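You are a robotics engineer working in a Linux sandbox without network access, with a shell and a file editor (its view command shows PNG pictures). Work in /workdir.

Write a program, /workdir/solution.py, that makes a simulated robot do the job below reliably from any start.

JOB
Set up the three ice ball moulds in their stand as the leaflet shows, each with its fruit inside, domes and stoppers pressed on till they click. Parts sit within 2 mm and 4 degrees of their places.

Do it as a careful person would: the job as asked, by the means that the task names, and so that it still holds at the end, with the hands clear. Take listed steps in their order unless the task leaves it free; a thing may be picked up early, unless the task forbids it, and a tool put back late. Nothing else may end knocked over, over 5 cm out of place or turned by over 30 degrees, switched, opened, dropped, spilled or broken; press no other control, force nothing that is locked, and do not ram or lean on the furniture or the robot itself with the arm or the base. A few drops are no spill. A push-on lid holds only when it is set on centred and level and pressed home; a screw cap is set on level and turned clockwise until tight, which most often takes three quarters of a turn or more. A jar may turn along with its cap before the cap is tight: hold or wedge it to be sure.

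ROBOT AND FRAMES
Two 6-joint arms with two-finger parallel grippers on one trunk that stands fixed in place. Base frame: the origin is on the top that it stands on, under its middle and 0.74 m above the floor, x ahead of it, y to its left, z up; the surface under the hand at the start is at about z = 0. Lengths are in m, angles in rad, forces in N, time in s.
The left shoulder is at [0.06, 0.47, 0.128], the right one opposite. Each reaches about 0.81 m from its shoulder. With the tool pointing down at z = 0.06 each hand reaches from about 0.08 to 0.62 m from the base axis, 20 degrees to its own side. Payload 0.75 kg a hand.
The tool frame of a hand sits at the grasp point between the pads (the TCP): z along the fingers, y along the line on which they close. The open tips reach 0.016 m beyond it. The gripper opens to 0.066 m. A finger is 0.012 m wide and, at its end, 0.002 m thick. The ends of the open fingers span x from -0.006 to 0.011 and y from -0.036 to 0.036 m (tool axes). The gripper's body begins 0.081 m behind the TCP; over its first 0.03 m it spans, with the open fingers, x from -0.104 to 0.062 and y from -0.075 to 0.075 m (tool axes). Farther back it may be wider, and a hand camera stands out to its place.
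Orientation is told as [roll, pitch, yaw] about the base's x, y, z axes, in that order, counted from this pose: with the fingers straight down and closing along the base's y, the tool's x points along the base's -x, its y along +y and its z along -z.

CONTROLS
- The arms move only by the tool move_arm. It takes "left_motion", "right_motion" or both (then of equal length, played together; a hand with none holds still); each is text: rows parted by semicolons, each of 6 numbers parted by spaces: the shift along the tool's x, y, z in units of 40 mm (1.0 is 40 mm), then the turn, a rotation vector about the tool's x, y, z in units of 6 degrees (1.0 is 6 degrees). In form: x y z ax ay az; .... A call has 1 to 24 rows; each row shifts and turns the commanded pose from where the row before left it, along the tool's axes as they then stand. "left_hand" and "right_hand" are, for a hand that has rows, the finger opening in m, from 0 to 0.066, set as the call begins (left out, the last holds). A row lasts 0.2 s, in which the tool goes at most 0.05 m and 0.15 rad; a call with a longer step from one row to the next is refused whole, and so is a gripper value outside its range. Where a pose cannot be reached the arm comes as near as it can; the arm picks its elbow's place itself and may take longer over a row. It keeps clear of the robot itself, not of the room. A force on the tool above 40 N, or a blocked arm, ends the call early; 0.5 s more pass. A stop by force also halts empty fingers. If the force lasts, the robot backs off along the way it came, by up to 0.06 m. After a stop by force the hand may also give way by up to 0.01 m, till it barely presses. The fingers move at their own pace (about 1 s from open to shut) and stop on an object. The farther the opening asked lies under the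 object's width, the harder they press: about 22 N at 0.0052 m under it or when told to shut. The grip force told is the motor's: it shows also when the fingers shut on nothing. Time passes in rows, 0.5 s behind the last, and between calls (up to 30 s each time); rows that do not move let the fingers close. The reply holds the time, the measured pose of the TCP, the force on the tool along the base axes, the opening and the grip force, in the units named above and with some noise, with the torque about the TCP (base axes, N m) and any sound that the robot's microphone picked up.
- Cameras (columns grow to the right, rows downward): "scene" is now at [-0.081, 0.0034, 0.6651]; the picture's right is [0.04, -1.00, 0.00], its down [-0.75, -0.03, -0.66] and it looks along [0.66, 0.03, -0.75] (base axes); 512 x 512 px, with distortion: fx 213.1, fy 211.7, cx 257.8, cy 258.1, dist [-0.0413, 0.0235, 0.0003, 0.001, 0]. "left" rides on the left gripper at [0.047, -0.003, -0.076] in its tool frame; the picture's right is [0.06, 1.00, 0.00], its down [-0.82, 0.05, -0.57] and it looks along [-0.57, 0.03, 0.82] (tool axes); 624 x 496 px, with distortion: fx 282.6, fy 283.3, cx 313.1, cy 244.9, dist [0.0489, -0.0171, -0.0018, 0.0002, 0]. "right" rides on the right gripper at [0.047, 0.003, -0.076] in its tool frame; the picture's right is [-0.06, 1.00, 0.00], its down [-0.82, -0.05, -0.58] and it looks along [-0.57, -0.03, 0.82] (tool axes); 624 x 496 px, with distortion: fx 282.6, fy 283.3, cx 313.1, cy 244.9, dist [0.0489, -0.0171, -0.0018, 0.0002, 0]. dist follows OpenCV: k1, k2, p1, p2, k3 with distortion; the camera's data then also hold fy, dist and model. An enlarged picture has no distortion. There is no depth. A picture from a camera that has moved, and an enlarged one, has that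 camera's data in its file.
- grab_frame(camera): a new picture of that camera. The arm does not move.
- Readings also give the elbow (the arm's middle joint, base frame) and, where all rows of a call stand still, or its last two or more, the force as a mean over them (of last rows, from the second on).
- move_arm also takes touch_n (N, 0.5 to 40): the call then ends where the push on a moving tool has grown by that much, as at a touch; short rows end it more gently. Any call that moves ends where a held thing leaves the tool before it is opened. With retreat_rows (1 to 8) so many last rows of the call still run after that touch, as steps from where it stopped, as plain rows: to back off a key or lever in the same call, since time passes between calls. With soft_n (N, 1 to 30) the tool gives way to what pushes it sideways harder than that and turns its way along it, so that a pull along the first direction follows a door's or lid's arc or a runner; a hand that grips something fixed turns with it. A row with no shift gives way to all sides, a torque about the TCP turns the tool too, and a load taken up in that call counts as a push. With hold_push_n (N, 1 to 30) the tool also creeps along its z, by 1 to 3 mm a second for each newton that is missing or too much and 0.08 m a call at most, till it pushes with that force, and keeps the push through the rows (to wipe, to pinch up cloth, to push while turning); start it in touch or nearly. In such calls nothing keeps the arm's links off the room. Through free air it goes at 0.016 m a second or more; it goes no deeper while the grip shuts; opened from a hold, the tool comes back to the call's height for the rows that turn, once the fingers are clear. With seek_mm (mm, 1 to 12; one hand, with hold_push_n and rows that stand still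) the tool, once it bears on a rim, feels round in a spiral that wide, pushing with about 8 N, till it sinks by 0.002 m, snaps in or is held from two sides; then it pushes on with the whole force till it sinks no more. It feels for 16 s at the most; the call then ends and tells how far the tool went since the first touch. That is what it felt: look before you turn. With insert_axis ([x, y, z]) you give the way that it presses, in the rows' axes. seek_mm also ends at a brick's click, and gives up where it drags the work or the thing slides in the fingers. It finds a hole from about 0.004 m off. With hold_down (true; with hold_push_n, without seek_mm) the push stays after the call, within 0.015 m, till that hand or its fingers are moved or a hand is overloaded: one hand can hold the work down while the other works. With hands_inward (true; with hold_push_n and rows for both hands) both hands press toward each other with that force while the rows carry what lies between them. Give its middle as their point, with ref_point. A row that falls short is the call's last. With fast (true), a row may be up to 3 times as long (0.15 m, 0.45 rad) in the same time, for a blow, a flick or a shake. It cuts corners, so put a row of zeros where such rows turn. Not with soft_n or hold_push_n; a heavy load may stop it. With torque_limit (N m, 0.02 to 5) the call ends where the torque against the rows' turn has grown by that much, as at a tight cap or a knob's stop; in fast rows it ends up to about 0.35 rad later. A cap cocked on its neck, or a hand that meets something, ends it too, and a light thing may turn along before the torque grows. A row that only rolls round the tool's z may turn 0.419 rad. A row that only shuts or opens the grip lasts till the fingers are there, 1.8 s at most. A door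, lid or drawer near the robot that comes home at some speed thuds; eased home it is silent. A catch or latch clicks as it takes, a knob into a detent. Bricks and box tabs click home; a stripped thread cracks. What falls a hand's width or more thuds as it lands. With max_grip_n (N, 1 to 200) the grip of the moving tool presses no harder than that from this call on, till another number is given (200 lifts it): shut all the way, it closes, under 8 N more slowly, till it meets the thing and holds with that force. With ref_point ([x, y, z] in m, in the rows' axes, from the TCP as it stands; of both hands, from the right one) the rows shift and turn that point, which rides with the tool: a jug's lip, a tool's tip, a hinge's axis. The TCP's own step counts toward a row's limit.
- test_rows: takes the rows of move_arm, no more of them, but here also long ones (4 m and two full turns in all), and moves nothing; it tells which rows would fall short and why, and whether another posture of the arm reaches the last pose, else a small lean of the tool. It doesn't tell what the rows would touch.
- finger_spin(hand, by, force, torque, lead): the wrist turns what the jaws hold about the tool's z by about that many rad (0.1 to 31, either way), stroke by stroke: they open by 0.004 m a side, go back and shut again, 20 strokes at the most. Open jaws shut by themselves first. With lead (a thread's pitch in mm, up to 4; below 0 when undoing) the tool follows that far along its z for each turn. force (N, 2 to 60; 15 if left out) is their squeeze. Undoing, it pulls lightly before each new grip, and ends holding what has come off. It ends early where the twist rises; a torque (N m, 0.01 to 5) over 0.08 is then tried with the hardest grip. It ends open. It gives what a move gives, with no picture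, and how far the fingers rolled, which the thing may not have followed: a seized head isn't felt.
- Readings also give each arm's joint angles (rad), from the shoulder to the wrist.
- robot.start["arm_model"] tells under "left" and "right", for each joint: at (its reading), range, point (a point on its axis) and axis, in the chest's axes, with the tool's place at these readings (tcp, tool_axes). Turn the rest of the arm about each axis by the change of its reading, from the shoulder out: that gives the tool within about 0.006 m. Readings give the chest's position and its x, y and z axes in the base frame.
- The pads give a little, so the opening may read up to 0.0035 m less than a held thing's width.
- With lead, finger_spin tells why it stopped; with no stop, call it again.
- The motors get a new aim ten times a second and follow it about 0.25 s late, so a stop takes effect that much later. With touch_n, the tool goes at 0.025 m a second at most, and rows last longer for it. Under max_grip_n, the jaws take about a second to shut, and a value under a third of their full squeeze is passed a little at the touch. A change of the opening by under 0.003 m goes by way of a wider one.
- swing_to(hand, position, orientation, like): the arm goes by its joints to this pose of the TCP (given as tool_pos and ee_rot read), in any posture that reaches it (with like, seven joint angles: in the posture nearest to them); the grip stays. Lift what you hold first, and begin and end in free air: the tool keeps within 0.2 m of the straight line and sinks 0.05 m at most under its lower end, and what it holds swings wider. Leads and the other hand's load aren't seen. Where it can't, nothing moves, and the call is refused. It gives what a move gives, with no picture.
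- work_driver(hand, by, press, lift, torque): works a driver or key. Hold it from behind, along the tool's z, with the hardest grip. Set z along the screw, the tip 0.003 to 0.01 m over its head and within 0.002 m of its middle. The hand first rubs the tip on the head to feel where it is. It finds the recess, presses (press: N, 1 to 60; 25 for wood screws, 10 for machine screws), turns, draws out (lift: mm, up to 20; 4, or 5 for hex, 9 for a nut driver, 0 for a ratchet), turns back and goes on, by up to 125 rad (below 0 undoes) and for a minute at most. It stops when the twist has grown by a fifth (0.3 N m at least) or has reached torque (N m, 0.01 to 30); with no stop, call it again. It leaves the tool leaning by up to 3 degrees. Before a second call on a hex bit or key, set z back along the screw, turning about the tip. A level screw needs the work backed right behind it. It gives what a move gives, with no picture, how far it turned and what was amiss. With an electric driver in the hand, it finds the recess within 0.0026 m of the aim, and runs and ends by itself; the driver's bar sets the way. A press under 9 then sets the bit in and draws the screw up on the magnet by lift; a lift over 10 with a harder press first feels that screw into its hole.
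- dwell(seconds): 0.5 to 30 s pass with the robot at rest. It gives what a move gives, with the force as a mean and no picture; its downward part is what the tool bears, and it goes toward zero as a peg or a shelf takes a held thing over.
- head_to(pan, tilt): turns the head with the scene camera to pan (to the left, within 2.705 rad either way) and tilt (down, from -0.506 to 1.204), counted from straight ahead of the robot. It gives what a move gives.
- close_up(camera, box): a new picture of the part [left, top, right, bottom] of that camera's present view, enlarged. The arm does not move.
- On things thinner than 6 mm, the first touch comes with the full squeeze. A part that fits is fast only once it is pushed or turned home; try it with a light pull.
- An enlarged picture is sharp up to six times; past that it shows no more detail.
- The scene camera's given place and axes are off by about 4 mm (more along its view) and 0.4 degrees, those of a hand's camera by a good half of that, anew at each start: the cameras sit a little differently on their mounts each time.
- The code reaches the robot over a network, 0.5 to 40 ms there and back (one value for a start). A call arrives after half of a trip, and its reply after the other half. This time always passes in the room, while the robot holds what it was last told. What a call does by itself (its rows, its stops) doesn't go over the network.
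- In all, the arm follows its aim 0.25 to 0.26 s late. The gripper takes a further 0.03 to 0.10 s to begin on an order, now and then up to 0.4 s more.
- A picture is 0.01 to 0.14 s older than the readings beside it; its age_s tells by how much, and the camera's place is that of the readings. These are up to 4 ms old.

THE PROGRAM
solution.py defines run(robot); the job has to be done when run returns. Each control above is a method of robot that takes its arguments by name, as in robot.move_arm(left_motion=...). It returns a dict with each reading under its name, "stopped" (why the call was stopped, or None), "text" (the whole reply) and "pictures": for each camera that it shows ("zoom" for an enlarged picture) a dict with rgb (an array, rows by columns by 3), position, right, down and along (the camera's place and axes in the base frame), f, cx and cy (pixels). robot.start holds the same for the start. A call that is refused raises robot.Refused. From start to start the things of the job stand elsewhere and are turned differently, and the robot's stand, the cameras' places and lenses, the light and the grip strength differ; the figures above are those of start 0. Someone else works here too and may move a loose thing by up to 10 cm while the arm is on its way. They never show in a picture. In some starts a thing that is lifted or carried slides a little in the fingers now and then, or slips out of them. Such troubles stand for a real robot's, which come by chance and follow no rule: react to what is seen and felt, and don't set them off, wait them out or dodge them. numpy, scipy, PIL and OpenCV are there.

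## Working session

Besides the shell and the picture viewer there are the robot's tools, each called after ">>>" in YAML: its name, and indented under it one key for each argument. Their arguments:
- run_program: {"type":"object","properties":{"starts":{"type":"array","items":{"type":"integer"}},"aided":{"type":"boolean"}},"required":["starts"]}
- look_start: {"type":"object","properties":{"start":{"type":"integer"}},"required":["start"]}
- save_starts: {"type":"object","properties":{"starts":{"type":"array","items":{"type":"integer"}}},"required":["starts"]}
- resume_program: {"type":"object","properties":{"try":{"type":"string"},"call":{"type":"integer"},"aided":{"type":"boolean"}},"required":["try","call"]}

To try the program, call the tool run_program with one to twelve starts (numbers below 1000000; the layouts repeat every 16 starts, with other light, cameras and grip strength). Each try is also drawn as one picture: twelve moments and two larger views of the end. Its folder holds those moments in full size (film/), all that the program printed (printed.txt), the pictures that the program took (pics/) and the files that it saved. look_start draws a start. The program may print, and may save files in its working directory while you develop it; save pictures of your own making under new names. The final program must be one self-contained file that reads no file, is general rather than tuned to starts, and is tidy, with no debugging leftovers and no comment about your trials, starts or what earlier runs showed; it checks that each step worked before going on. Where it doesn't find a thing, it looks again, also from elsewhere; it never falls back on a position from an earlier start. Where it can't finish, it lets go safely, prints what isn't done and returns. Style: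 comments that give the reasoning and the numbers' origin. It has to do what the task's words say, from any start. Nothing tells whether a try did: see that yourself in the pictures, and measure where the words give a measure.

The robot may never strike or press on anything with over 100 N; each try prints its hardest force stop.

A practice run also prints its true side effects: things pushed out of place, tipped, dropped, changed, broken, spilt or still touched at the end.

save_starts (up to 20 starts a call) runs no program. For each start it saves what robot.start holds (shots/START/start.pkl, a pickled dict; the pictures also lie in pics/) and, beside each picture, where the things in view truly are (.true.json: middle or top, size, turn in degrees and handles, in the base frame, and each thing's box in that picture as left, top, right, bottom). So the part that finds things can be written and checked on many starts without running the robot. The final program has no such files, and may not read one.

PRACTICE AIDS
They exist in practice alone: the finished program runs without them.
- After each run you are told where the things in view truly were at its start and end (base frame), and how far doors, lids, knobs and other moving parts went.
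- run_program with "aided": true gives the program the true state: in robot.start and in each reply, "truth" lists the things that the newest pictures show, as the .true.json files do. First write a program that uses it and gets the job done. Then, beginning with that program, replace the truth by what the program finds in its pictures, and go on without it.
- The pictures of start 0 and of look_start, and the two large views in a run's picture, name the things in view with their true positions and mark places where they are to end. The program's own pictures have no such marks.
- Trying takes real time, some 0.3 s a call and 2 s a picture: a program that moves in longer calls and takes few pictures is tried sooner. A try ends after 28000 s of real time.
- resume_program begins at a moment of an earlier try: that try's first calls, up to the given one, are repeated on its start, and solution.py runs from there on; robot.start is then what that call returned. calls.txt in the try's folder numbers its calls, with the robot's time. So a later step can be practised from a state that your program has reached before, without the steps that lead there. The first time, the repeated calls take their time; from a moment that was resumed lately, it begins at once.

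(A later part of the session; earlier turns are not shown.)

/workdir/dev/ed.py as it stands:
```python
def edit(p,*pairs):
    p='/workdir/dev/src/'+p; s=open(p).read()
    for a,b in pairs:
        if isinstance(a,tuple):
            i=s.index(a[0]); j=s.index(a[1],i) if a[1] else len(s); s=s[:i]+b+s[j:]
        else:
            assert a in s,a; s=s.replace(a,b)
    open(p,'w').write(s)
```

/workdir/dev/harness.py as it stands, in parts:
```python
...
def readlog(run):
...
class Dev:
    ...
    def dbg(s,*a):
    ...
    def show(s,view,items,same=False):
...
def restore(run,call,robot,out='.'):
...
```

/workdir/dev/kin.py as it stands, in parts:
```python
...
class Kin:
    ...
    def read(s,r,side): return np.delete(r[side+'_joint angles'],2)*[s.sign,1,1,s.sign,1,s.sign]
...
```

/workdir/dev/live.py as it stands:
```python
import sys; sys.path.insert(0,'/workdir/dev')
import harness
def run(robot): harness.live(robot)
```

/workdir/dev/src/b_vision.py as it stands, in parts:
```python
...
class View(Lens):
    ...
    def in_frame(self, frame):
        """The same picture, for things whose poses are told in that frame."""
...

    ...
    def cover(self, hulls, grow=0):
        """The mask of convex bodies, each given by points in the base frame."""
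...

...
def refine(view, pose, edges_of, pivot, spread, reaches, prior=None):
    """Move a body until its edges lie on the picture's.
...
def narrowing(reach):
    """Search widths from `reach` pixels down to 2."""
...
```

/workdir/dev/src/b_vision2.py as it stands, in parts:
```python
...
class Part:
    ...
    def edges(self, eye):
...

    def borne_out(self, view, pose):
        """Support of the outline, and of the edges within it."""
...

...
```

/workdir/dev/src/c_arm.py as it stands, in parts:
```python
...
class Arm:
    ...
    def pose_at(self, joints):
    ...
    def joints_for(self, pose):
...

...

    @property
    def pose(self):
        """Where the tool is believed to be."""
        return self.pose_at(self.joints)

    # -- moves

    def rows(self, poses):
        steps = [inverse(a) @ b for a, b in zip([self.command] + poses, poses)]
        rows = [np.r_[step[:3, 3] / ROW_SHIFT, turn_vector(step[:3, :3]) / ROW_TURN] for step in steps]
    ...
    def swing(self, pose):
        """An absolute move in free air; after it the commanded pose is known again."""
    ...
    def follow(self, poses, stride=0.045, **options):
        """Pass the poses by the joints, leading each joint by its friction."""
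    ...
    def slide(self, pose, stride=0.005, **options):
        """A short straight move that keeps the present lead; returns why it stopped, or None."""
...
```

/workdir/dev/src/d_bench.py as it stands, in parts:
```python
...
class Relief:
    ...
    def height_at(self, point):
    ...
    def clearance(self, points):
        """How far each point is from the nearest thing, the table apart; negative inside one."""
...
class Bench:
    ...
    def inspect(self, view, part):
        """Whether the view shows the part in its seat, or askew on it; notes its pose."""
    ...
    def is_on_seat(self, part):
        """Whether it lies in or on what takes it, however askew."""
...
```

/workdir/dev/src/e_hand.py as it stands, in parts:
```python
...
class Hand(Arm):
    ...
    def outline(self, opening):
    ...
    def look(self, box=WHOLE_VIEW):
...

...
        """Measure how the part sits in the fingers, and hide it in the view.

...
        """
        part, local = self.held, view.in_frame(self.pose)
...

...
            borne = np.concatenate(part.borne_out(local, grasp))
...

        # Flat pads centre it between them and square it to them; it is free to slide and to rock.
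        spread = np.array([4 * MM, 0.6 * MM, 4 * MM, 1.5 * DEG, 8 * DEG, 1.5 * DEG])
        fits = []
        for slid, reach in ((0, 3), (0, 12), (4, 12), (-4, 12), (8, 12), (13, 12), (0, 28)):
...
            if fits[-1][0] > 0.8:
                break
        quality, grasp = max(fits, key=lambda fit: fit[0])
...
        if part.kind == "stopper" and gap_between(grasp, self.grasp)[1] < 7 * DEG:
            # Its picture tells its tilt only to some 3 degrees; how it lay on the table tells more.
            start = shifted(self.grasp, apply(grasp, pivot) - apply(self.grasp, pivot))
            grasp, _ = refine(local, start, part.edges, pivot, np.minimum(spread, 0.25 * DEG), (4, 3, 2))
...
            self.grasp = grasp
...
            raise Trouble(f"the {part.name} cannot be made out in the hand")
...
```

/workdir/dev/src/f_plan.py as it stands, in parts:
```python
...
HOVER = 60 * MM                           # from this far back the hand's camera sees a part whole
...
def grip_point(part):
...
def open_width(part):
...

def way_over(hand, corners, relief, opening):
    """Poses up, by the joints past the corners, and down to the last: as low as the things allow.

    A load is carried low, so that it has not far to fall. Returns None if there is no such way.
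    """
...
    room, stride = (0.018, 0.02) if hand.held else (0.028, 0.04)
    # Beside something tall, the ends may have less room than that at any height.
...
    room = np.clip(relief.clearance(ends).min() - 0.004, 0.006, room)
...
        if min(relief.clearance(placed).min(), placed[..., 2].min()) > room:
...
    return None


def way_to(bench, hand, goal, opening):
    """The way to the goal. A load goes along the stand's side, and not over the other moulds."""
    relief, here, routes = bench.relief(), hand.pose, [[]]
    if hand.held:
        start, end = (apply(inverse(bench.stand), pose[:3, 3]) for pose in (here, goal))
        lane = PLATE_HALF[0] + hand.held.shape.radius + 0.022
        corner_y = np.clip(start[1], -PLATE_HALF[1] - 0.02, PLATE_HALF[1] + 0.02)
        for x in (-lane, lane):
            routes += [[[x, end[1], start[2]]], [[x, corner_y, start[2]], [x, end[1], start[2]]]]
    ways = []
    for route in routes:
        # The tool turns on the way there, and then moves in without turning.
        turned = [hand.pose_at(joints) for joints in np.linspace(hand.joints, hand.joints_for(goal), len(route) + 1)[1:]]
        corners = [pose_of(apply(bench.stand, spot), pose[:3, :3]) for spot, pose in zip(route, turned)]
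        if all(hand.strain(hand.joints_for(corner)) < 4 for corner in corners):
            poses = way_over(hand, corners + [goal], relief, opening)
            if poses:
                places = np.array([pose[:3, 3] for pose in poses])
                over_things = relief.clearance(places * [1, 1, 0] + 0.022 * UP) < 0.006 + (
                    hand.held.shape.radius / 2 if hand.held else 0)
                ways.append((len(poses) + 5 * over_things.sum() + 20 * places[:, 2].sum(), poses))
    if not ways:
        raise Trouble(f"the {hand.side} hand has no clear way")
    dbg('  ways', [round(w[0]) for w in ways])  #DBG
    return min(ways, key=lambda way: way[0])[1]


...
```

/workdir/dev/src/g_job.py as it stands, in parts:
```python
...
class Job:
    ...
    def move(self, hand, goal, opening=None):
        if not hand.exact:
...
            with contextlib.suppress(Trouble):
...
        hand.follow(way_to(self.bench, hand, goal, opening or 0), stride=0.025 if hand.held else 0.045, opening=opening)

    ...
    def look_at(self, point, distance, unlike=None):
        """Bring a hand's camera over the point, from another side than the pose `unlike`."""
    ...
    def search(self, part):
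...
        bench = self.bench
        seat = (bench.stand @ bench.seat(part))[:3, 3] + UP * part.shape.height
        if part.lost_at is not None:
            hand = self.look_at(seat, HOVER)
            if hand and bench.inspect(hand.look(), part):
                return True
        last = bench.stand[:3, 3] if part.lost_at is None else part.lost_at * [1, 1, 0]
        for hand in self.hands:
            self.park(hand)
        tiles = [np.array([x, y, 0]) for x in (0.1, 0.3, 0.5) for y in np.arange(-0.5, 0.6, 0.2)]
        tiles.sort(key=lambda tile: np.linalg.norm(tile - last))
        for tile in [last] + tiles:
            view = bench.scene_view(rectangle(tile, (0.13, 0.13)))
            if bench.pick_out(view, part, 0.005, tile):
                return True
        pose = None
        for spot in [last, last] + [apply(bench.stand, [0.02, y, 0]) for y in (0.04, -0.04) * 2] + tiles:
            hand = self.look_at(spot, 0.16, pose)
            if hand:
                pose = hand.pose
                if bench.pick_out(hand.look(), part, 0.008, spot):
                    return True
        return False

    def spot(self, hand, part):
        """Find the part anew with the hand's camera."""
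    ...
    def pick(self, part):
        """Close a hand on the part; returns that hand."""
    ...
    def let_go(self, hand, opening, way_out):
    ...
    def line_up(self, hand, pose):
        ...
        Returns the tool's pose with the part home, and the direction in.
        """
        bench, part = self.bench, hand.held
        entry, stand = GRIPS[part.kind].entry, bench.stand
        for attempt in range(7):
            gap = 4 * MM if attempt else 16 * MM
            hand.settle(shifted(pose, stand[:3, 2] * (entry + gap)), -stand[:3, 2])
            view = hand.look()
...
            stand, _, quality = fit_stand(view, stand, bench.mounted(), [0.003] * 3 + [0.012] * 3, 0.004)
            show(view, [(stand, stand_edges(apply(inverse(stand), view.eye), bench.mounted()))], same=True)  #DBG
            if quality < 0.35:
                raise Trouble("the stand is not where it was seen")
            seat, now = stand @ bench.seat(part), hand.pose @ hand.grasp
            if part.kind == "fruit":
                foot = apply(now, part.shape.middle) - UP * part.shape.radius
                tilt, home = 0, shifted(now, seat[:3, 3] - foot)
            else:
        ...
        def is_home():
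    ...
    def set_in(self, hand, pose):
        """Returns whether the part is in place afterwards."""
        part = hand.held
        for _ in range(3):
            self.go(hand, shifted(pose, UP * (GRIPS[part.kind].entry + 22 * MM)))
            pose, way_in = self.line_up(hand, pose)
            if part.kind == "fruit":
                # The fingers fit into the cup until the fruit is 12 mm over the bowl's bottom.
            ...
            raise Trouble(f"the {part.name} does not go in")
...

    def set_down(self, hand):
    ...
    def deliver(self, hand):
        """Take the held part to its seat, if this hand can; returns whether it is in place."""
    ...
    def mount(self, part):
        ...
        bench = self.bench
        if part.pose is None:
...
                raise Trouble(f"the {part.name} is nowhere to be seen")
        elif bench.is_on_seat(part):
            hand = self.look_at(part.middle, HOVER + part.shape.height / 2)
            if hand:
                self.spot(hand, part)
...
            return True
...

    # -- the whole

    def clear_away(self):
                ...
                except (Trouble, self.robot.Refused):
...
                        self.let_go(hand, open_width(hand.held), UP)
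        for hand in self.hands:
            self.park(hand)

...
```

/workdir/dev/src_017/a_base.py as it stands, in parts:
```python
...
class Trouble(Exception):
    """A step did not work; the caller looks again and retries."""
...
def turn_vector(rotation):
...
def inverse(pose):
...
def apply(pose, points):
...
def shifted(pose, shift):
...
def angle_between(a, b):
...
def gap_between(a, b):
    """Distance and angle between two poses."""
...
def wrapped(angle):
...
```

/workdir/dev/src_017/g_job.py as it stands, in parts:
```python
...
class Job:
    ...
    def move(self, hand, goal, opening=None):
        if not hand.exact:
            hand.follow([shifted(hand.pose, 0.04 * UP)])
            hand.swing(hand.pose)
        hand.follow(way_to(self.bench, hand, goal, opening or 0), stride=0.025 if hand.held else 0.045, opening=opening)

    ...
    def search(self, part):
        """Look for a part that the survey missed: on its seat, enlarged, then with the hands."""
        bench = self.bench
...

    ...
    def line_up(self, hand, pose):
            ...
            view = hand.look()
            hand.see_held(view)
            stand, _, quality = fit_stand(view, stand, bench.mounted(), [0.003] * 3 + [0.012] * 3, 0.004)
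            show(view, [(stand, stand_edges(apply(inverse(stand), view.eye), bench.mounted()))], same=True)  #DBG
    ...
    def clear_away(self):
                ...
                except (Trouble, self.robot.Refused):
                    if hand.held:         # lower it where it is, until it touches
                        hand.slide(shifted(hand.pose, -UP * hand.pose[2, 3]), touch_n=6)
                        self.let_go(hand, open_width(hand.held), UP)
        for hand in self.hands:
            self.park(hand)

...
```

>>> resume_program:
  try: "018_start0"
  call: 443

```text
start 0: the program ran to its end; ended at 603 s after 8 calls; force stops 0; side effects: none; picture: runs/023_start0/film.png
truly, at the start (base frame, m): mould cup middle [0.421, 0.399, 0.029], turned -146.0 degrees; cherry middle [0.178, 0.232, 0.011], turned -111.0 degrees; mould cup middle [0.245, 0.399, 0.026], turned -146.0 degrees; melon ball middle [0.306, 0.237, 0.023], turned 162.0 degrees; mould cup middle [0.182, 0.12, 0.018], turned 166.0 degrees; green grape middle [0.366, 0.114, 0.01], turned -134.0 degrees; mould dome middle [0.21, -0.314, 0.027], turned -20.0 degrees; mould stopper middle [0.304, -0.255, 0.023], turned 77.0 degrees; mould dome middle [0.299, -0.375, 0.021], turned -9.0 degrees; mould stopper middle [0.171, -0.212, 0.012], turned -44.0 degrees; mould dome middle [0.386, 0.007, 0.021], turned 32.0 degrees; mould stopper middle [0.193, -0.14, 0.012], turned 128.0 degrees; fruit board middle [0.353, 0.331, 0.007], turned -93.0 degrees; ice mould stand middle [0.28, 0.05, 0.012], turned -90.0 degrees; dome board middle [0.325, -0.218, 0.01], turned -90.0 degrees; ice ball moulds leaflet middle [0.584, 0.04, 0.133], turned -93.0 degrees
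truly, at the end (base frame, m): mould cup middle [0.286, 0.125, 0.028], turned 169.0 degrees; mould cup middle [0.286, 0.05, 0.028], turned 153.0 degrees; mould cup middle [0.285, -0.027, 0.028], turned -160.0 degrees; mould dome middle [0.286, 0.125, 0.06], turned -136.0 degrees; mould stopper middle [0.286, 0.125, 0.083], turned 17.0 degrees; mould dome middle [0.286, 0.05, 0.06], turned 38.0 degrees; mould stopper middle [0.286, 0.05, 0.083], turned -30.0 degrees; mould dome middle [0.285, -0.027, 0.06], turned 17.0 degrees; mould stopper middle [0.193, -0.14, 0.012], turned 128.0 degrees; ice mould stand middle [0.28, 0.049, 0.012], turned -90.0 degrees; fruit board middle [0.353, 0.331, 0.007], turned -93.0 degrees; ice ball moulds leaflet middle [0.584, 0.04, 0.133], turned -93.0 degrees; dome board middle [0.325, -0.218, 0.01], turned -90.0 degrees; checked tea towel middle [0.267, 0.699, 0.019], its own corners [[0.354, 0.665, 0.01], [0.28, 0.741, 0.001], [0.174, 0.782, 0.001], [0.284, 0.634, 0.042]], 20% lying open; cocktail napkin middle [0.105, 0.698, 0.015], its own corners [[0.082, 0.72, 0.004], [0.071, 0.82, 0.001], [0.094, 0.636, 0.033], [0.187, 0.652, 0.001]], 32% lying open
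   press 5.8 None [-0.6  1.   5.3] [0.9 0.6 0.7] False
   press 1.8 None [-0.5  0.7  2. ] [0.4 0.9 1.7] False
   press -2.2 None [-0.6  0.5 -1.3] [ 0.2 -0.6  2.7] False
   press -6.2 None [-1.5  1.2 -2.2] [-0.7 -0.1 11.2] True
True
   hole -0.056827784
  seat? 0.6 [-1.2  0.5  0. ] [0.  3.5 0. ]
True
```

```bash
cd /workdir/dev; python3 - <<'E'
from ed import edit
edit('c_arm.py',
('''    @property
    def pose(self):''','''    def raised(self, joints, height):
        """The joints with the tool lifted to that height at least; at a joint's limit, it leans or falls short."""
        pose = self.pose_at(joints)
        lifted = joints + wrapped(self.joints_for(shifted(pose, UP * max(0, height - pose[2, 3]))) - joints)
        least = np.maximum(self.limits[:, 0] + 0.08, [-np.inf, -np.inf, self.crank + 0.3, -np.inf, 0.2, -np.inf])
        return np.clip(lifted, least, self.limits[:, 1] - 0.08)

    @property
    def pose(self):'''))
edit('f_plan.py',
(('def way_over','def way_to'),
'''def way_over(hand, corners, relief, opening):
    """Poses up, by the joints past the corners, and down to the last: as low as the things allow.

    A load is carried low, so that it has not far to fall. Returns None if there is no such way.
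    """
    stations, points = [hand.joints] + [hand.joints_for(corner) for corner in corners], hand.outline(max(opening, hand.opening))
    room, stride = (0.018, 0.02) if hand.held else (0.028, 0.04)
    # Beside something tall, the ends may have less room than that at any height.
    ends = np.stack([apply(shifted(end, UP * (0.33 - end[2, 3])), points) for end in (hand.pose, corners[-1])])
    room = np.clip(relief.clearance(ends).min() - 0.004, 0.006, room)
    for height in np.arange(min(pose[2, 3] for pose in corners + [hand.pose]), 0.34, 0.008):
        tops = [hand.raised(joints, height) for joints in stations]
        way = tops[:1]
        for first, last in zip(tops, tops[1:]):
            count = max(1.2 * gap_between(hand.pose_at(first), hand.pose_at(last))[0] / stride, np.abs(last - first).max() / 0.12)
            way += [hand.raised(joints, height) for joints in np.linspace(first, last, int(count) + 2)[1:]]
        placed = np.stack([apply(hand.pose_at(joints), points) for joints in way])
        if min(relief.clearance(placed).min(), placed[..., 2].min()) > room:
            up, down = ([hand.raised(joints, level) for level in np.arange(pose[2, 3], height - 0.02, 0.04)[1:]]
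                        for joints, pose in ((stations[0], hand.pose), (stations[-1], corners[-1])))
            return [hand.pose_at(joints) for joints in up + way + down[::-1]] + corners[-1:]
    return None


'''))
edit('e_hand.py',
(('    def see_held',None),
'''    def see_held(self, view, blends=False):
        """Measure how the part sits in the fingers, and hide it in the view.

        Where it `blends` with what lies behind it, only a plain change is believed.
        """
        part, local = self.held, view.in_frame(self.pose)
        pivot, down = grip_point(part), self.pose[:3, :3].T @ -UP

        def rated(grasp):
            borne = np.concatenate(part.borne_out(local, grasp))
            return borne.sum() / (len(borne) + 5), grasp

        # Flat pads centre it between them and square it to them; it is free to slide and to rock.
        spread = np.array([4 * MM, 0.6 * MM, 4 * MM, 1.5 * DEG, 8 * DEG, 1.5 * DEG])
        fits = []
        for slid, reach in ((0, 3), (0, 12), (4, 12), (-4, 12), (8, 12), (13, 12), (0, 28)):
            start = shifted(self.grasp, slid * MM * down)
            fits.append(rated(refine(local, start, part.edges, pivot, spread, narrowing(reach))[0]))
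            if fits[-1][0] > 0.8:
                break
        quality, grasp = max(fits, key=lambda fit: fit[0])
        before = rated(self.grasp)[0]
        if part.kind == "stopper" and gap_between(grasp, self.grasp)[1] < 7 * DEG:
            # Its picture tells its tilt only to some 3 degrees; how it lay on the table tells more.
            start = shifted(self.grasp, apply(grasp, pivot) - apply(self.grasp, pivot))
            grasp, _ = refine(local, start, part.edges, pivot, np.minimum(spread, 0.25 * DEG), (4, 3, 2))
        dbg('  held', before, quality, (apply(grasp, pivot) - apply(self.grasp, pivot)) / MM, turn_vector(grasp[:3, :3] @ self.grasp[:3, :3].T) / DEG)  #DBG
        if quality > (max(0.3, before + 0.15) if blends else 0.3):
            self.grasp = grasp
        elif not blends:
            raise Trouble(f"the {part.name} cannot be made out in the hand")
        show(local, [(self.grasp, part.edges(apply(inverse(self.grasp), local.eye)))])  #DBG
        view.hidden |= local.cover(part.shape.placed(self.grasp), 4)
'''))
edit('g_job.py',
('''            hand.follow([shifted(hand.pose, 0.04 * UP)])
            hand.swing(hand.pose)
''','''            clear = hand.pose_at(hand.raised(hand.joints, hand.pose[2, 3] + 0.03))
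            with contextlib.suppress(Trouble):
                hand.follow([clear])
            hand.swing(clear)
'''),
('''            hand.see_held(view)
            stand''','''            hand.see_held(view, blends=part.kind == "stopper")
            stand'''),
('''        """Look for a part that the survey missed: on its seat, enlarged, then with the hands."""''',
 '''        """Whether a part that the survey missed is found: on its seat, enlarged, or by the hands."""'''),
('''            if hand and bench.inspect(hand.look(), part):
                return
''','''            if hand and bench.inspect(hand.look(), part):
                return True
'''),
('''0.005, tile):
                return
''','''0.005, tile):
                return True
'''),
('''0.008, spot):
                    return
        raise Trouble(f"the {part.name} is nowhere to be seen")
''','''0.008, spot):
                    return True
        return False
'''),
('''        return self.bench.inspect(hand.look(), part) and self.bench.is_home(part)
''','''        dbg(self.bench.inspect(hand.look(), part)) if part.clicked else 0  #DBG
        return part.clicked or self.bench.inspect(hand.look(), part) and self.bench.is_home(part)
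'''),
(('        if part.pose is None:\n            self.search','    # -- the whole'),
'''        if part.pose is None:
            if not (self.search(part) or part.clicked):
                raise Trouble(f"the {part.name} is nowhere to be seen")
        elif bench.is_on_seat(part):
            hand = self.look_at(part.middle, HOVER + part.shape.height / 2)
            if hand:
                self.spot(hand, part)
        if part.clicked and (part.pose is None or bench.is_on_seat(part)):
            return True
        return part.kind in ("cup", "fruit") and bench.is_home(part) or self.deliver(self.pick(part))

'''),
('''                    if hand.held:         # lower it where it is, until it touches
                        hand.slide(shifted(hand.pose, -UP * hand.pose[2, 3]), touch_n=6)
                        self.let_go(hand, open_width(hand.held), UP)
''','''                    if hand.held:         # lower it onto whatever lies beneath
                        relief, points = self.bench.relief(), apply(hand.pose, hand.outline(hand.opening))
                        drop = min(point[2] - relief.height_at(point) for point in points)
                        hand.slide(shifted(hand.pose, -UP * max(0, drop - 2 * MM)))
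                        self.let_go(hand, open_width(hand.held), UP)
'''))
E
cat > x2.py <<'E'
import harness, numpy as np
class R:
    class Refused(Exception): pass
    log=[0]
ns,job,loc=harness.restore('018_start2',356,R,'/tmp/rp'); globals().update(ns); ns['dbg']=print
L=loc['move']; hand=L['hand']; print(hand.limits.round(2).T)
w=way_to(job.bench,hand,L['goal'],0)
for p in w[::2]: print(p[:3,3].round(3),hand.joints_for(p).round(2),round(angle_between(p[:3,2],-UP)/DEG))
E
python3 x2.py
```

```text
[[-3.05 -1.82  0.03 -3.05 -1.83 -3.05]
 [ 3.05  1.22  3.11  3.05  2.2   3.05]]
  ways [161, 265]
[ 0.434 -0.265  0.082] [0.35 0.68 1.2  0.31 1.84 0.55] 40
[ 0.425 -0.25   0.13 ] [0.39 0.61 1.15 0.34 1.93 0.55] 40
[ 0.405 -0.22   0.13 ] [0.45 0.57 1.22 0.38 1.85 0.44] 38
[ 0.383 -0.192  0.13 ] [0.52 0.52 1.29 0.42 1.78 0.33] 38
[ 0.359 -0.167  0.13 ] [0.58 0.48 1.36 0.46 1.7  0.22] 37
[ 0.333 -0.144  0.13 ] [0.64 0.44 1.43 0.5  1.62 0.12] 37
[ 0.306 -0.124  0.13 ] [0.71 0.39 1.5  0.54 1.54 0.01] 37
[ 0.278 -0.106  0.13 ] [ 0.77  0.35  1.57  0.58  1.47 -0.1 ] 37
[ 0.249 -0.092  0.13 ] [ 0.84  0.31  1.64  0.62  1.39 -0.21] 38
[ 0.22 -0.08  0.13] [ 0.9   0.26  1.71  0.66  1.31 -0.32] 38
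[ 0.206 -0.063  0.13 ] [ 0.94  0.27  1.71  0.7   1.26 -0.49] 40
[ 0.207 -0.039  0.13 ] [ 0.96  0.31  1.66  0.74  1.23 -0.72] 41
[ 0.207 -0.015  0.13 ] [ 0.98  0.36  1.6   0.79  1.2  -0.95] 43
[0.207 0.009 0.13 ] [ 1.    0.4   1.55  0.83  1.17 -1.18] 45
[0.206 0.032 0.13 ] [ 1.02  0.45  1.49  0.88  1.14 -1.41] 48
[0.205 0.054 0.13 ] [ 1.04  0.49  1.44  0.92  1.11 -1.64] 50
[0.234 0.058 0.131] [ 0.99  0.55  1.33  0.91  1.17 -1.63] 50
[0.263 0.058 0.131] [ 0.94  0.61  1.23  0.89  1.24 -1.62] 50
[0.293 0.055 0.13 ] [ 0.9   0.67  1.13  0.87  1.3  -1.61] 50
```

```bash
cd /workdir/dev; grep "^356" ../runs/018_start2/dbg.txt; cat >> x2.py <<'E'
src=open('/workdir/runs/018_start2/src.txt').read(); exec(src[src.index('def way_over'):src.index('def way_to')],ns)
w=way_to(job.bench,hand,L['goal'],0)
for p in w[::4]: print(p[:3,3].round(3),hand.joints_for(p).round(2),round(angle_between(p[:3,2],-UP)/DEG))
E
python3 x2.py | tail -14; python3 - <<'E'
import sys; sys.path.insert(0,'/workdir/dev')
import harness
L=harness.readlog('018_start2'); print(L[357][1]['right_motion'].replace(';','\n')[:700])
E
```

```text
356  seat 3.24 [0.90 0.71 1.18 0.89 1.25 -1.68]
356   ways (156, 210, 158, 194, 175)
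[ 0.207 -0.015  0.13 ] [ 0.98  0.36  1.6   0.79  1.2  -0.95] 43
[0.207 0.009 0.13 ] [ 1.    0.4   1.55  0.83  1.17 -1.18] 45
[0.206 0.032 0.13 ] [ 1.02  0.45  1.49  0.88  1.14 -1.41] 48
[0.205 0.054 0.13 ] [ 1.04  0.49  1.44  0.92  1.11 -1.64] 50
[0.234 0.058 0.131] [ 0.99  0.55  1.33  0.91  1.17 -1.63] 50
[0.263 0.058 0.131] [ 0.94  0.61  1.23  0.89  1.24 -1.62] 50
[0.293 0.055 0.13 ] [ 0.9   0.67  1.13  0.87  1.3  -1.61] 50
  ways [156, 210, 158, 194, 175]
[ 0.434 -0.265  0.25 ] [0.35 0.65 0.68 0.44 2.35 0.8 ] 40
[ 0.424 -0.201  0.25 ] [0.46 0.67 0.63 0.54 2.24 0.43] 38
[ 0.405 -0.136  0.25 ] [0.56 0.68 0.61 0.62 2.1  0.05] 37
[ 0.378 -0.073  0.25 ] [ 0.66  0.68  0.63  0.69  1.95 -0.36] 39
[ 0.344 -0.013  0.25 ] [ 0.77  0.67  0.68  0.76  1.77 -0.78] 43
[0.304 0.042 0.25 ] [ 0.87  0.66  0.74  0.83  1.59 -1.21] 48
0.26168 0.10646 -0.51716 -0.09821 0.04427 0.05746
0.29315 0.08091 -0.50537 -0.07933 0.04002 0.04085
0.32196 0.05339 -0.49143 -0.05933 0.03384 0.02577
0.34790 0.02421 -0.47545 -0.03843 0.02569 0.01238
0.37084 -0.00630 -0.45754 -0.01689 0.01556 0.00082
0.39066 -0.03780 -0.43782 0.00506 0.00347 -0.00880
0.40728 -0.06995 -0.41643 0.02717 -0.01055 -0.01634
0.42067 -0.10240 -0.39352 0.04919 -0.02642 -0.02171
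0.43084 -0.13481 -0.36923 0.07090 -0.04406 -0.02483
-0.27721 0.07140 0.21119 0.08461 0.21070 -0.00047
0.05196 0.19363 0.03097 -0.09562 -0.06728 -0.63580
0.04366 0.19659 0.03316 -0.09377 -0.06825 -0.63577
0.06771 0.39844 0.07685 -0.18220 -0.14329 -1.26752
0.02636 0.40438 0.09146 -0.17507 -0.151
```

```bash
cd /workdir/dev; python3 - <<'E'
from ed import edit
edit('f_plan.py',
('''                ways.append((len(poses) + 5 * over_things.sum() + 20 * places[:, 2].sum(), poses))''',
'''                ways.append((len(poses) + 5 * over_things.sum() + 1000 * places[:, 2].max(), poses))'''))
E
cp live.py ../solution.py
cat > sm.py <<'E'
# short summary of runs: troubles, seeks, relays, final truth
import sys,re,glob
for run in sys.argv[1:]:
  for d in sorted(glob.glob(f'/workdir/runs/{run}*')):
    print('#####',d.split('/')[-1]); cur=None; line=''
    for l in open(d+'/dbg.txt'):
        w=l.split()
        if w[1]=='==': print(line); line=f'{w[0]} {" ".join(w[2:])}:'; n=0
        elif w[1]=='plan': pl=f'{w[2][0]}{float(w[3]):.1f}/{float(w[7]):.0f}'; line+='' if line.endswith(pl) else ' '+pl
        elif w[1]=='near': line+=' n'
        elif w[1]=='line': line+=' l'
        elif w[1]=='press': line+='p'
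        elif w[1]=='seek': line+=' SEEK'+('+' if 'True' in l else '-')
        elif w[1]=='relay': line+=' RELAY'
        elif w[1]=='doubt': line+=' DOUBT '+' '.join(w[2:])
        elif w[1]=='refused': line+=' r'
        elif w[1]=='!!': line+=f' !!{w[0]} '+' '.join(w[2:])
    print(line)
E
```

```text
(no output)
```

>>> run_program:
  starts: [2,8,6,7]
  aided: true

```text
start 2: the program ran to its end; ended at 537 s after 410 calls; force stops 0; side effects: none; picture: runs/024_start2/film.png
truly, at the start (base frame, m): mould cup middle [0.211, 0.279, 0.026], turned -91.0 degrees; cherry middle [0.321, 0.343, 0.022], turned 35.0 degrees; mould cup middle [0.399, 0.121, 0.018], turned -32.0 degrees; melon ball middle [0.315, 0.281, 0.023], turned -96.0 degrees; mould cup middle [0.413, 0.474, 0.018], turned 62.0 degrees; green grape middle [0.191, 0.207, 0.01], turned 12.0 degrees; mould dome middle [0.214, -0.322, 0.032], turned -14.0 degrees; mould stopper middle [0.221, -0.193, 0.023], turned 82.0 degrees; mould dome middle [0.304, -0.319, 0.032], turned -144.0 degrees; mould stopper middle [0.416, -0.275, 0.009], turned -98.0 degrees; mould dome middle [0.183, 0.022, 0.021], turned -76.0 degrees; mould stopper middle [0.447, -0.174, 0.012], turned -155.0 degrees; ice mould stand middle [0.28, 0.05, 0.012], turned -90.0 degrees; dome board middle [0.3, -0.227, 0.01], turned -97.0 degrees; ice ball moulds leaflet middle [0.562, 0.08, 0.133], turned -89.0 degrees; fruit board middle [0.325, 0.318, 0.007], turned -90.0 degrees
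truly, at the end (base frame, m): mould cup middle [0.285, 0.126, 0.028], turned -94.0 degrees; cherry middle [0.284, 0.127, 0.027], turned -14.0 degrees; mould cup middle [0.285, 0.051, 0.028], turned -2.0 degrees; melon ball middle [0.285, 0.051, 0.028], turned -142.0 degrees; mould cup middle [0.285, -0.025, 0.028], turned -13.0 degrees; mould dome middle [0.285, 0.126, 0.06], turned -30.0 degrees; mould stopper middle [0.285, 0.126, 0.083], turned 54.0 degrees; mould dome middle [0.285, 0.051, 0.06], turned -98.0 degrees; mould stopper middle [0.285, 0.051, 0.084], turned 88.0 degrees; mould dome middle [0.285, -0.025, 0.06], turned -80.0 degrees; mould stopper middle [0.285, -0.025, 0.083], turned 140.0 degrees; fruit board middle [0.325, 0.318, 0.007], turned -90.0 degrees; dome board middle [0.3, -0.227, 0.01], turned -97.0 degrees; checked tea towel middle [0.267, 0.7, 0.019], its own corners [[0.354, 0.665, 0.01], [0.28, 0.741, 0.001], [0.174, 0.782, 0.001], [0.284, 0.634, 0.042]], 20% lying open; cocktail napkin middle [0.105, 0.698, 0.015], its own corners [[0.082, 0.72, 0.004], [0.071, 0.82, 0.001], [0.094, 0.636, 0.033], [0.187, 0.652, 0.001]], 32% lying open; ice ball moulds leaflet middle [0.562, 0.08, 0.133], turned -89.0 degrees
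Looking again: the teal cup has moved.
All three moulds are set up.

start 8: the program ran to its end; ended at 712 s after 580 calls; force stops 0; side effects: none; picture: runs/024_start8/film.png
truly, at the start (base frame, m): mould cup middle [0.19, 0.362, 0.018], turned -66.0 degrees; cherry middle [0.437, 0.437, 0.011], turned -17.0 degrees; mould cup middle [0.421, 0.266, 0.029], turned 70.0 degrees; melon ball middle [0.198, 0.266, 0.012], turned 62.0 degrees; mould cup middle [0.27, 0.424, 0.029], turned -92.0 degrees; green grape middle [0.4, 0.074, 0.01], turned 167.0 degrees; mould dome middle [0.212, -0.252, 0.028], turned -14.0 degrees; mould stopper middle [0.175, 0.088, 0.012], turned 149.0 degrees; mould dome middle [0.396, -0.042, 0.021], turned -157.0 degrees; mould stopper middle [0.425, -0.116, 0.012], turned 14.0 degrees; mould dome middle [0.394, -0.32, 0.032], turned 68.0 degrees; mould stopper middle [0.428, 0.023, 0.012], turned 174.0 degrees; ice mould stand middle [0.28, 0.05, 0.012], turned -90.0 degrees; ice ball moulds leaflet middle [0.578, 0.034, 0.133], turned -90.0 degrees; dome board middle [0.332, -0.244, 0.01], turned -104.0 degrees; fruit board middle [0.325, 0.318, 0.007], turned -90.0 degrees
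truly, at the end (base frame, m): mould cup middle [0.285, 0.126, 0.028], turned -112.0 degrees; mould cup middle [0.285, 0.05, 0.028], turned 99.0 degrees; melon ball middle [0.284, 0.05, 0.028], turned 2.0 degrees; mould cup middle [0.285, -0.027, 0.028], turned 178.0 degrees; green grape middle [0.285, -0.027, 0.026], turned -178.0 degrees; mould dome middle [0.285, 0.126, 0.06], turned -120.0 degrees; mould stopper middle [0.285, 0.126, 0.083], turned 164.0 degrees; mould dome middle [0.285, 0.05, 0.06], turned -142.0 degrees; mould stopper middle [0.18, 0.046, 0.009], turned 0.0 degrees; mould dome middle [0.285, -0.027, 0.06], turned 114.0 degrees; mould stopper middle [0.285, -0.027, 0.083], turned -172.0 degrees; fruit board middle [0.325, 0.318, 0.007], turned -90.0 degrees; dome board middle [0.332, -0.244, 0.01], turned -104.0 degrees; checked tea towel middle [0.267, 0.699, 0.019], its own corners [[0.354, 0.665, 0.01], [0.28, 0.741, 0.001], [0.174, 0.782, 0.001], [0.284, 0.634, 0.042]], 20% lying open; cocktail napkin middle [0.105, 0.698, 0.015], its own corners [[0.082, 0.72, 0.004], [0.071, 0.82, 0.001], [0.094, 0.636, 0.033], [0.187, 0.652, 0.001]], 32% lying open
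Looking again: there is nowhere to set the pink stopper down.
Looking again: there is nowhere to set the pink stopper down.
Looking again: there is nowhere to set the pink stopper down.
Looking again: there is nowhere to set the pink stopper down.
Not in place: pink stopper.

start 6: the program ran to its end; ended at 89 s after 73 calls; force stops 0; side effects: none; picture: runs/024_start6/film.png
truly, at the start (base frame, m): mould cup middle [0.27, 0.475, 0.018], turned -90.0 degrees; cherry middle [0.088, 0.199, 0.011], turned 27.0 degrees; mould cup middle [0.305, 0.164, 0.018], turned -16.0 degrees; melon ball middle [0.245, 0.4, 0.023], turned -127.0 degrees; mould cup middle [0.098, 0.337, 0.018], turned -37.0 degrees; green grape middle [0.27, 0.352, 0.021], turned -174.0 degrees; mould dome middle [0.085, -0.293, 0.021], turned 154.0 degrees; mould stopper middle [0.17, -0.33, 0.023], turned -96.0 degrees; mould dome middle [0.3, -0.133, 0.032], turned 44.0 degrees; mould stopper middle [0.152, -0.249, 0.023], turned -26.0 degrees; mould dome middle [0.103, -0.188, 0.028], turned 158.0 degrees; mould stopper middle [0.342, 0.04, 0.012], turned 125.0 degrees; ice mould stand middle [0.18, 0.05, 0.012], turned -90.0 degrees; ice ball moulds leaflet middle [0.504, 0.067, 0.133], turned -89.0 degrees; dome board middle [0.22, -0.226, 0.01], turned -84.0 degrees; fruit board middle [0.228, 0.318, 0.007], turned -90.0 degrees
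truly, at the end (base frame, m): mould cup middle [0.27, 0.475, 0.018], turned -90.0 degrees; cherry middle [0.088, 0.199, 0.011], turned 27.0 degrees; mould cup middle [0.305, 0.164, 0.018], turned -16.0 degrees; melon ball middle [0.245, 0.4, 0.023], turned -127.0 degrees; mould cup middle [0.098, 0.337, 0.018], turned -37.0 degrees; green grape middle [0.27, 0.352, 0.021], turned -174.0 degrees; mould dome middle [0.085, -0.293, 0.021], turned 154.0 degrees; mould stopper middle [0.17, -0.33, 0.023], turned -96.0 degrees; mould dome middle [0.3, -0.133, 0.032], turned 44.0 degrees; mould stopper middle [0.152, -0.249, 0.023], turned -26.0 degrees; mould dome middle [0.103, -0.188, 0.028], turned 158.0 degrees; mould stopper middle [0.342, 0.04, 0.012], turned 125.0 degrees; ice mould stand middle [0.18, 0.05, 0.012], turned -90.0 degrees; fruit board middle [0.228, 0.318, 0.007], turned -90.0 degrees; ice ball moulds leaflet middle [0.504, 0.067, 0.133], turned -89.0 degrees; dome board middle [0.22, -0.226, 0.01], turned -84.0 degrees
Looking again: the left hand has no clear way.
Looking again: the left hand has no clear way.
Looking again: the left hand has no clear way.
Looking again: the left hand has no clear way.
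Looking again: the left hand has no clear way.
Looking again: the left hand has no clear way.
Looking again: the left hand has no clear way.
Looking again: the left hand has no clear way.
Looking again: the left hand has no clear way.
Not in place: blue cup, pink cup, teal cup, cherry, melon ball, grape, blue dome, pink dome, teal dome, blue stopper, pink stopper, teal stopper.

start 7: the program ran to its end; ended at 740 s after 596 calls; force stops 0; side effects: none; picture: runs/024_start7/film.png
truly, at the start (base frame, m): mould cup middle [0.339, 0.295, 0.029], turned -151.0 degrees; cherry middle [0.256, 0.328, 0.022], turned 8.0 degrees; mould cup middle [0.4, 0.067, 0.018], turned 42.0 degrees; melon ball middle [0.178, 0.299, 0.012], turned 101.0 degrees; mould cup middle [0.233, 0.449, 0.024], turned 145.0 degrees; green grape middle [0.331, 0.472, 0.01], turned -83.0 degrees; mould dome middle [0.411, -0.364, 0.021], turned 95.0 degrees; mould stopper middle [0.446, -0.123, 0.009], turned -86.0 degrees; mould dome middle [0.456, -0.279, 0.021], turned 162.0 degrees; mould stopper middle [0.356, -0.367, 0.012], turned -33.0 degrees; mould dome middle [0.341, -0.261, 0.032], turned 41.0 degrees; mould stopper middle [0.189, -0.03, 0.012], turned 32.0 degrees; dome board middle [0.325, -0.218, 0.01], turned -90.0 degrees; ice mould stand middle [0.28, 0.05, 0.012], turned -90.0 degrees; fruit board middle [0.319, 0.311, 0.007], turned -93.0 degrees; ice ball moulds leaflet middle [0.583, 0.022, 0.133], turned -85.0 degrees
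truly, at the end (base frame, m): mould cup middle [0.285, 0.126, 0.028], turned -166.0 degrees; cherry middle [0.285, 0.125, 0.027], turned -6.0 degrees; mould cup middle [0.285, 0.051, 0.028], turned 40.0 degrees; mould cup middle [0.285, -0.026, 0.028], turned -19.0 degrees; green grape middle [0.286, -0.026, 0.026], turned -161.0 degrees; mould dome middle [0.285, 0.126, 0.06], turned 126.0 degrees; mould stopper middle [0.193, 0.128, 0.009], turned 167.0 degrees; mould dome middle [0.285, 0.051, 0.06], turned -169.0 degrees; mould stopper middle [0.285, 0.051, 0.083], turned 12.0 degrees; mould dome middle [0.285, -0.026, 0.06], turned 54.0 degrees; mould stopper middle [0.285, -0.026, 0.083], turned 1.0 degrees; fruit board middle [0.319, 0.311, 0.007], turned -93.0 degrees; dome board middle [0.325, -0.218, 0.01], turned -90.0 degrees; checked tea towel middle [0.267, 0.7, 0.019], its own corners [[0.354, 0.665, 0.01], [0.28, 0.741, 0.001], [0.174, 0.782, 0.001], [0.284, 0.634, 0.042]], 20% lying open; cocktail napkin middle [0.105, 0.698, 0.015], its own corners [[0.082, 0.72, 0.004], [0.071, 0.82, 0.001], [0.094, 0.636, 0.033], [0.187, 0.652, 0.001]], 32% lying open; ice mould stand middle [0.28, 0.05, 0.012], turned -90.0 degrees
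  return _methods._mean(a, axis=axis, dtype=dtype,
  ret = um.true_divide(
Looking again: the blue stopper is not where it was seen.
Not in place: blue stopper.
```

```bash
cd /workdir && python3 dev/sm.py 024; wc -l dev/src/*.py; ls runs | tail -20
```

```text
##### 024_start2

39 blue cup: l0.8/10 n l lpppp
70 pink cup: l0.5/0 l0.6/0 n l lpppp
98 teal cup: l0.7/0 !!104 the teal cup has moved
109 teal cup: l0.7/0 n l l lppppp
142 cherry: l0.8/0 n l l l
170 melon ball: l0.6/0 n l l l
199 grape: l1.3/0 n l l
225 blue dome: r1.7/20 r1.9/20 n l lpp SEEK+
255 pink dome: r0.3/10 n n l lpp
284 teal dome: r0.0/0 n l lpp
310 blue stopper: r2.2/20 n l l lpppp
342 pink stopper: r6.0/50 r5.6/50 n l l lpppp SEEK- SEEK+
381 teal stopper: r0.4/0 r0.5/0 n l lpppp
##### 024_start6
 !!9 the left hand has no clear way !!17 the left hand has no clear way !!25 the left hand has no clear way !!33 the left hand has no clear way !!41 the left hand has no clear way !!49 the left hand has no clear way !!57 the left hand has no clear way !!65 the left hand has no clear way !!73 the left hand has no clear way
##### 024_start7

34 blue cup: l0.5/0 n l lpp SEEK+
66 pink cup: l0.6/0 n n l lpppp
96 teal cup: r r l0.8/10 n l l lpppp
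129 cherry: l0.8/0 l0.9/0 n l l
155 melon ball: l0.6/0 n l l
182 grape: l1.3/0 n l l
208 blue dome: r2.0/20 n l lp SEEK+
237 pink dome: r0.3/10 n n l l lpp SEEK+
271 teal dome: r0.0/0 n n l lppp
300 blue stopper: r12.6/90 r11.8/90 n n RELAY
329 blue stopper: l11.6/80 l11.4/80 n n RELAY
356 blue stopper: l12.6/80 l12.4/80 n n RELAY
383 blue stopper: r l12.9/110 l12.8/110 n RELAY
409 blue stopper: l11.9/90 l11.6/90 n n RELAY
436 blue stopper: r l13.6/80 r l13.4/80 n n RELAY
465 blue stopper: r r l13.9/110 r l13.8/110 n RELAY
493 blue stopper: l12.8/90 l12.6/90 n n RELAY
520 blue stopper: r r l14.2/100 !!529 the blue stopper is not where it was seen
535 pink stopper: r0.6/10 n l l lppp
565 teal stopper: r0.3/0 n l lpppp SEEK+
##### 024_start8

34 blue cup: l0.5/0 n l lpppp
65 pink cup: l0.6/0 n l lpppp
94 teal cup: l0.7/0 n l lppppp
125 cherry: l0.8/0 n n l l l
155 melon ball: l0.6/0 n l l
182 grape: l1.3/0 n l l
207 blue dome: r1.4/30 n l lppp
236 pink dome: r0.3/10 n l lppp SEEK+
266 teal dome: r0.0/0 n l lppp
293 blue stopper: l0.3/0 l0.4/0 n l l l l lpppp
327 pink stopper: r20.1/140 r19.7/140 n n RELAY !!342 there is nowhere to set the pink stopper down RELAY
350 pink stopper: r20.4/140 r19.4/140 n RELAY !!364 there is nowhere to set the pink stopper down RELAY
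372 pink stopper: r20.4/140 r19.8/140 n n RELAY !!387 there is nowhere to set the pink stopper down RELAY
395 pink stopper: r r20.8/140 r20.4/140 n n RELAY !!412 there is nowhere to set the pink stopper down RELAY
420 pink stopper: r13.0/60 n n RELAY
445 pink stopper: r l11.6/80 r l11.5/80 n RELAY
472 pink stopper: l12.6/80 l12.4/80 n RELAY
497 pink stopper: l12.9/110 l12.7/110 n n RELAY
524 pink stopper: r11.6/80 n RELAY
546 teal stopper: l0.7/10 n n l l l lpppp
    87 dev/src/a_base.py
   326 dev/src/b_vision.py
   344 dev/src/b_vision2.py
   200 dev/src/c_arm.py
   334 dev/src/d_bench.py
   108 dev/src/e_hand.py
   205 dev/src/f_plan.py
   365 dev/src/g_job.py
  1969 total
011_start45
011_start5
011_start55
012_start0
013_start0
014_start0
015_start0
016_start0
017_start0
018_start0
018_start2
019_start0
020_start0
021_start0
022_start2
023_start0
024_start2
024_start6
024_start7
024_start8
```

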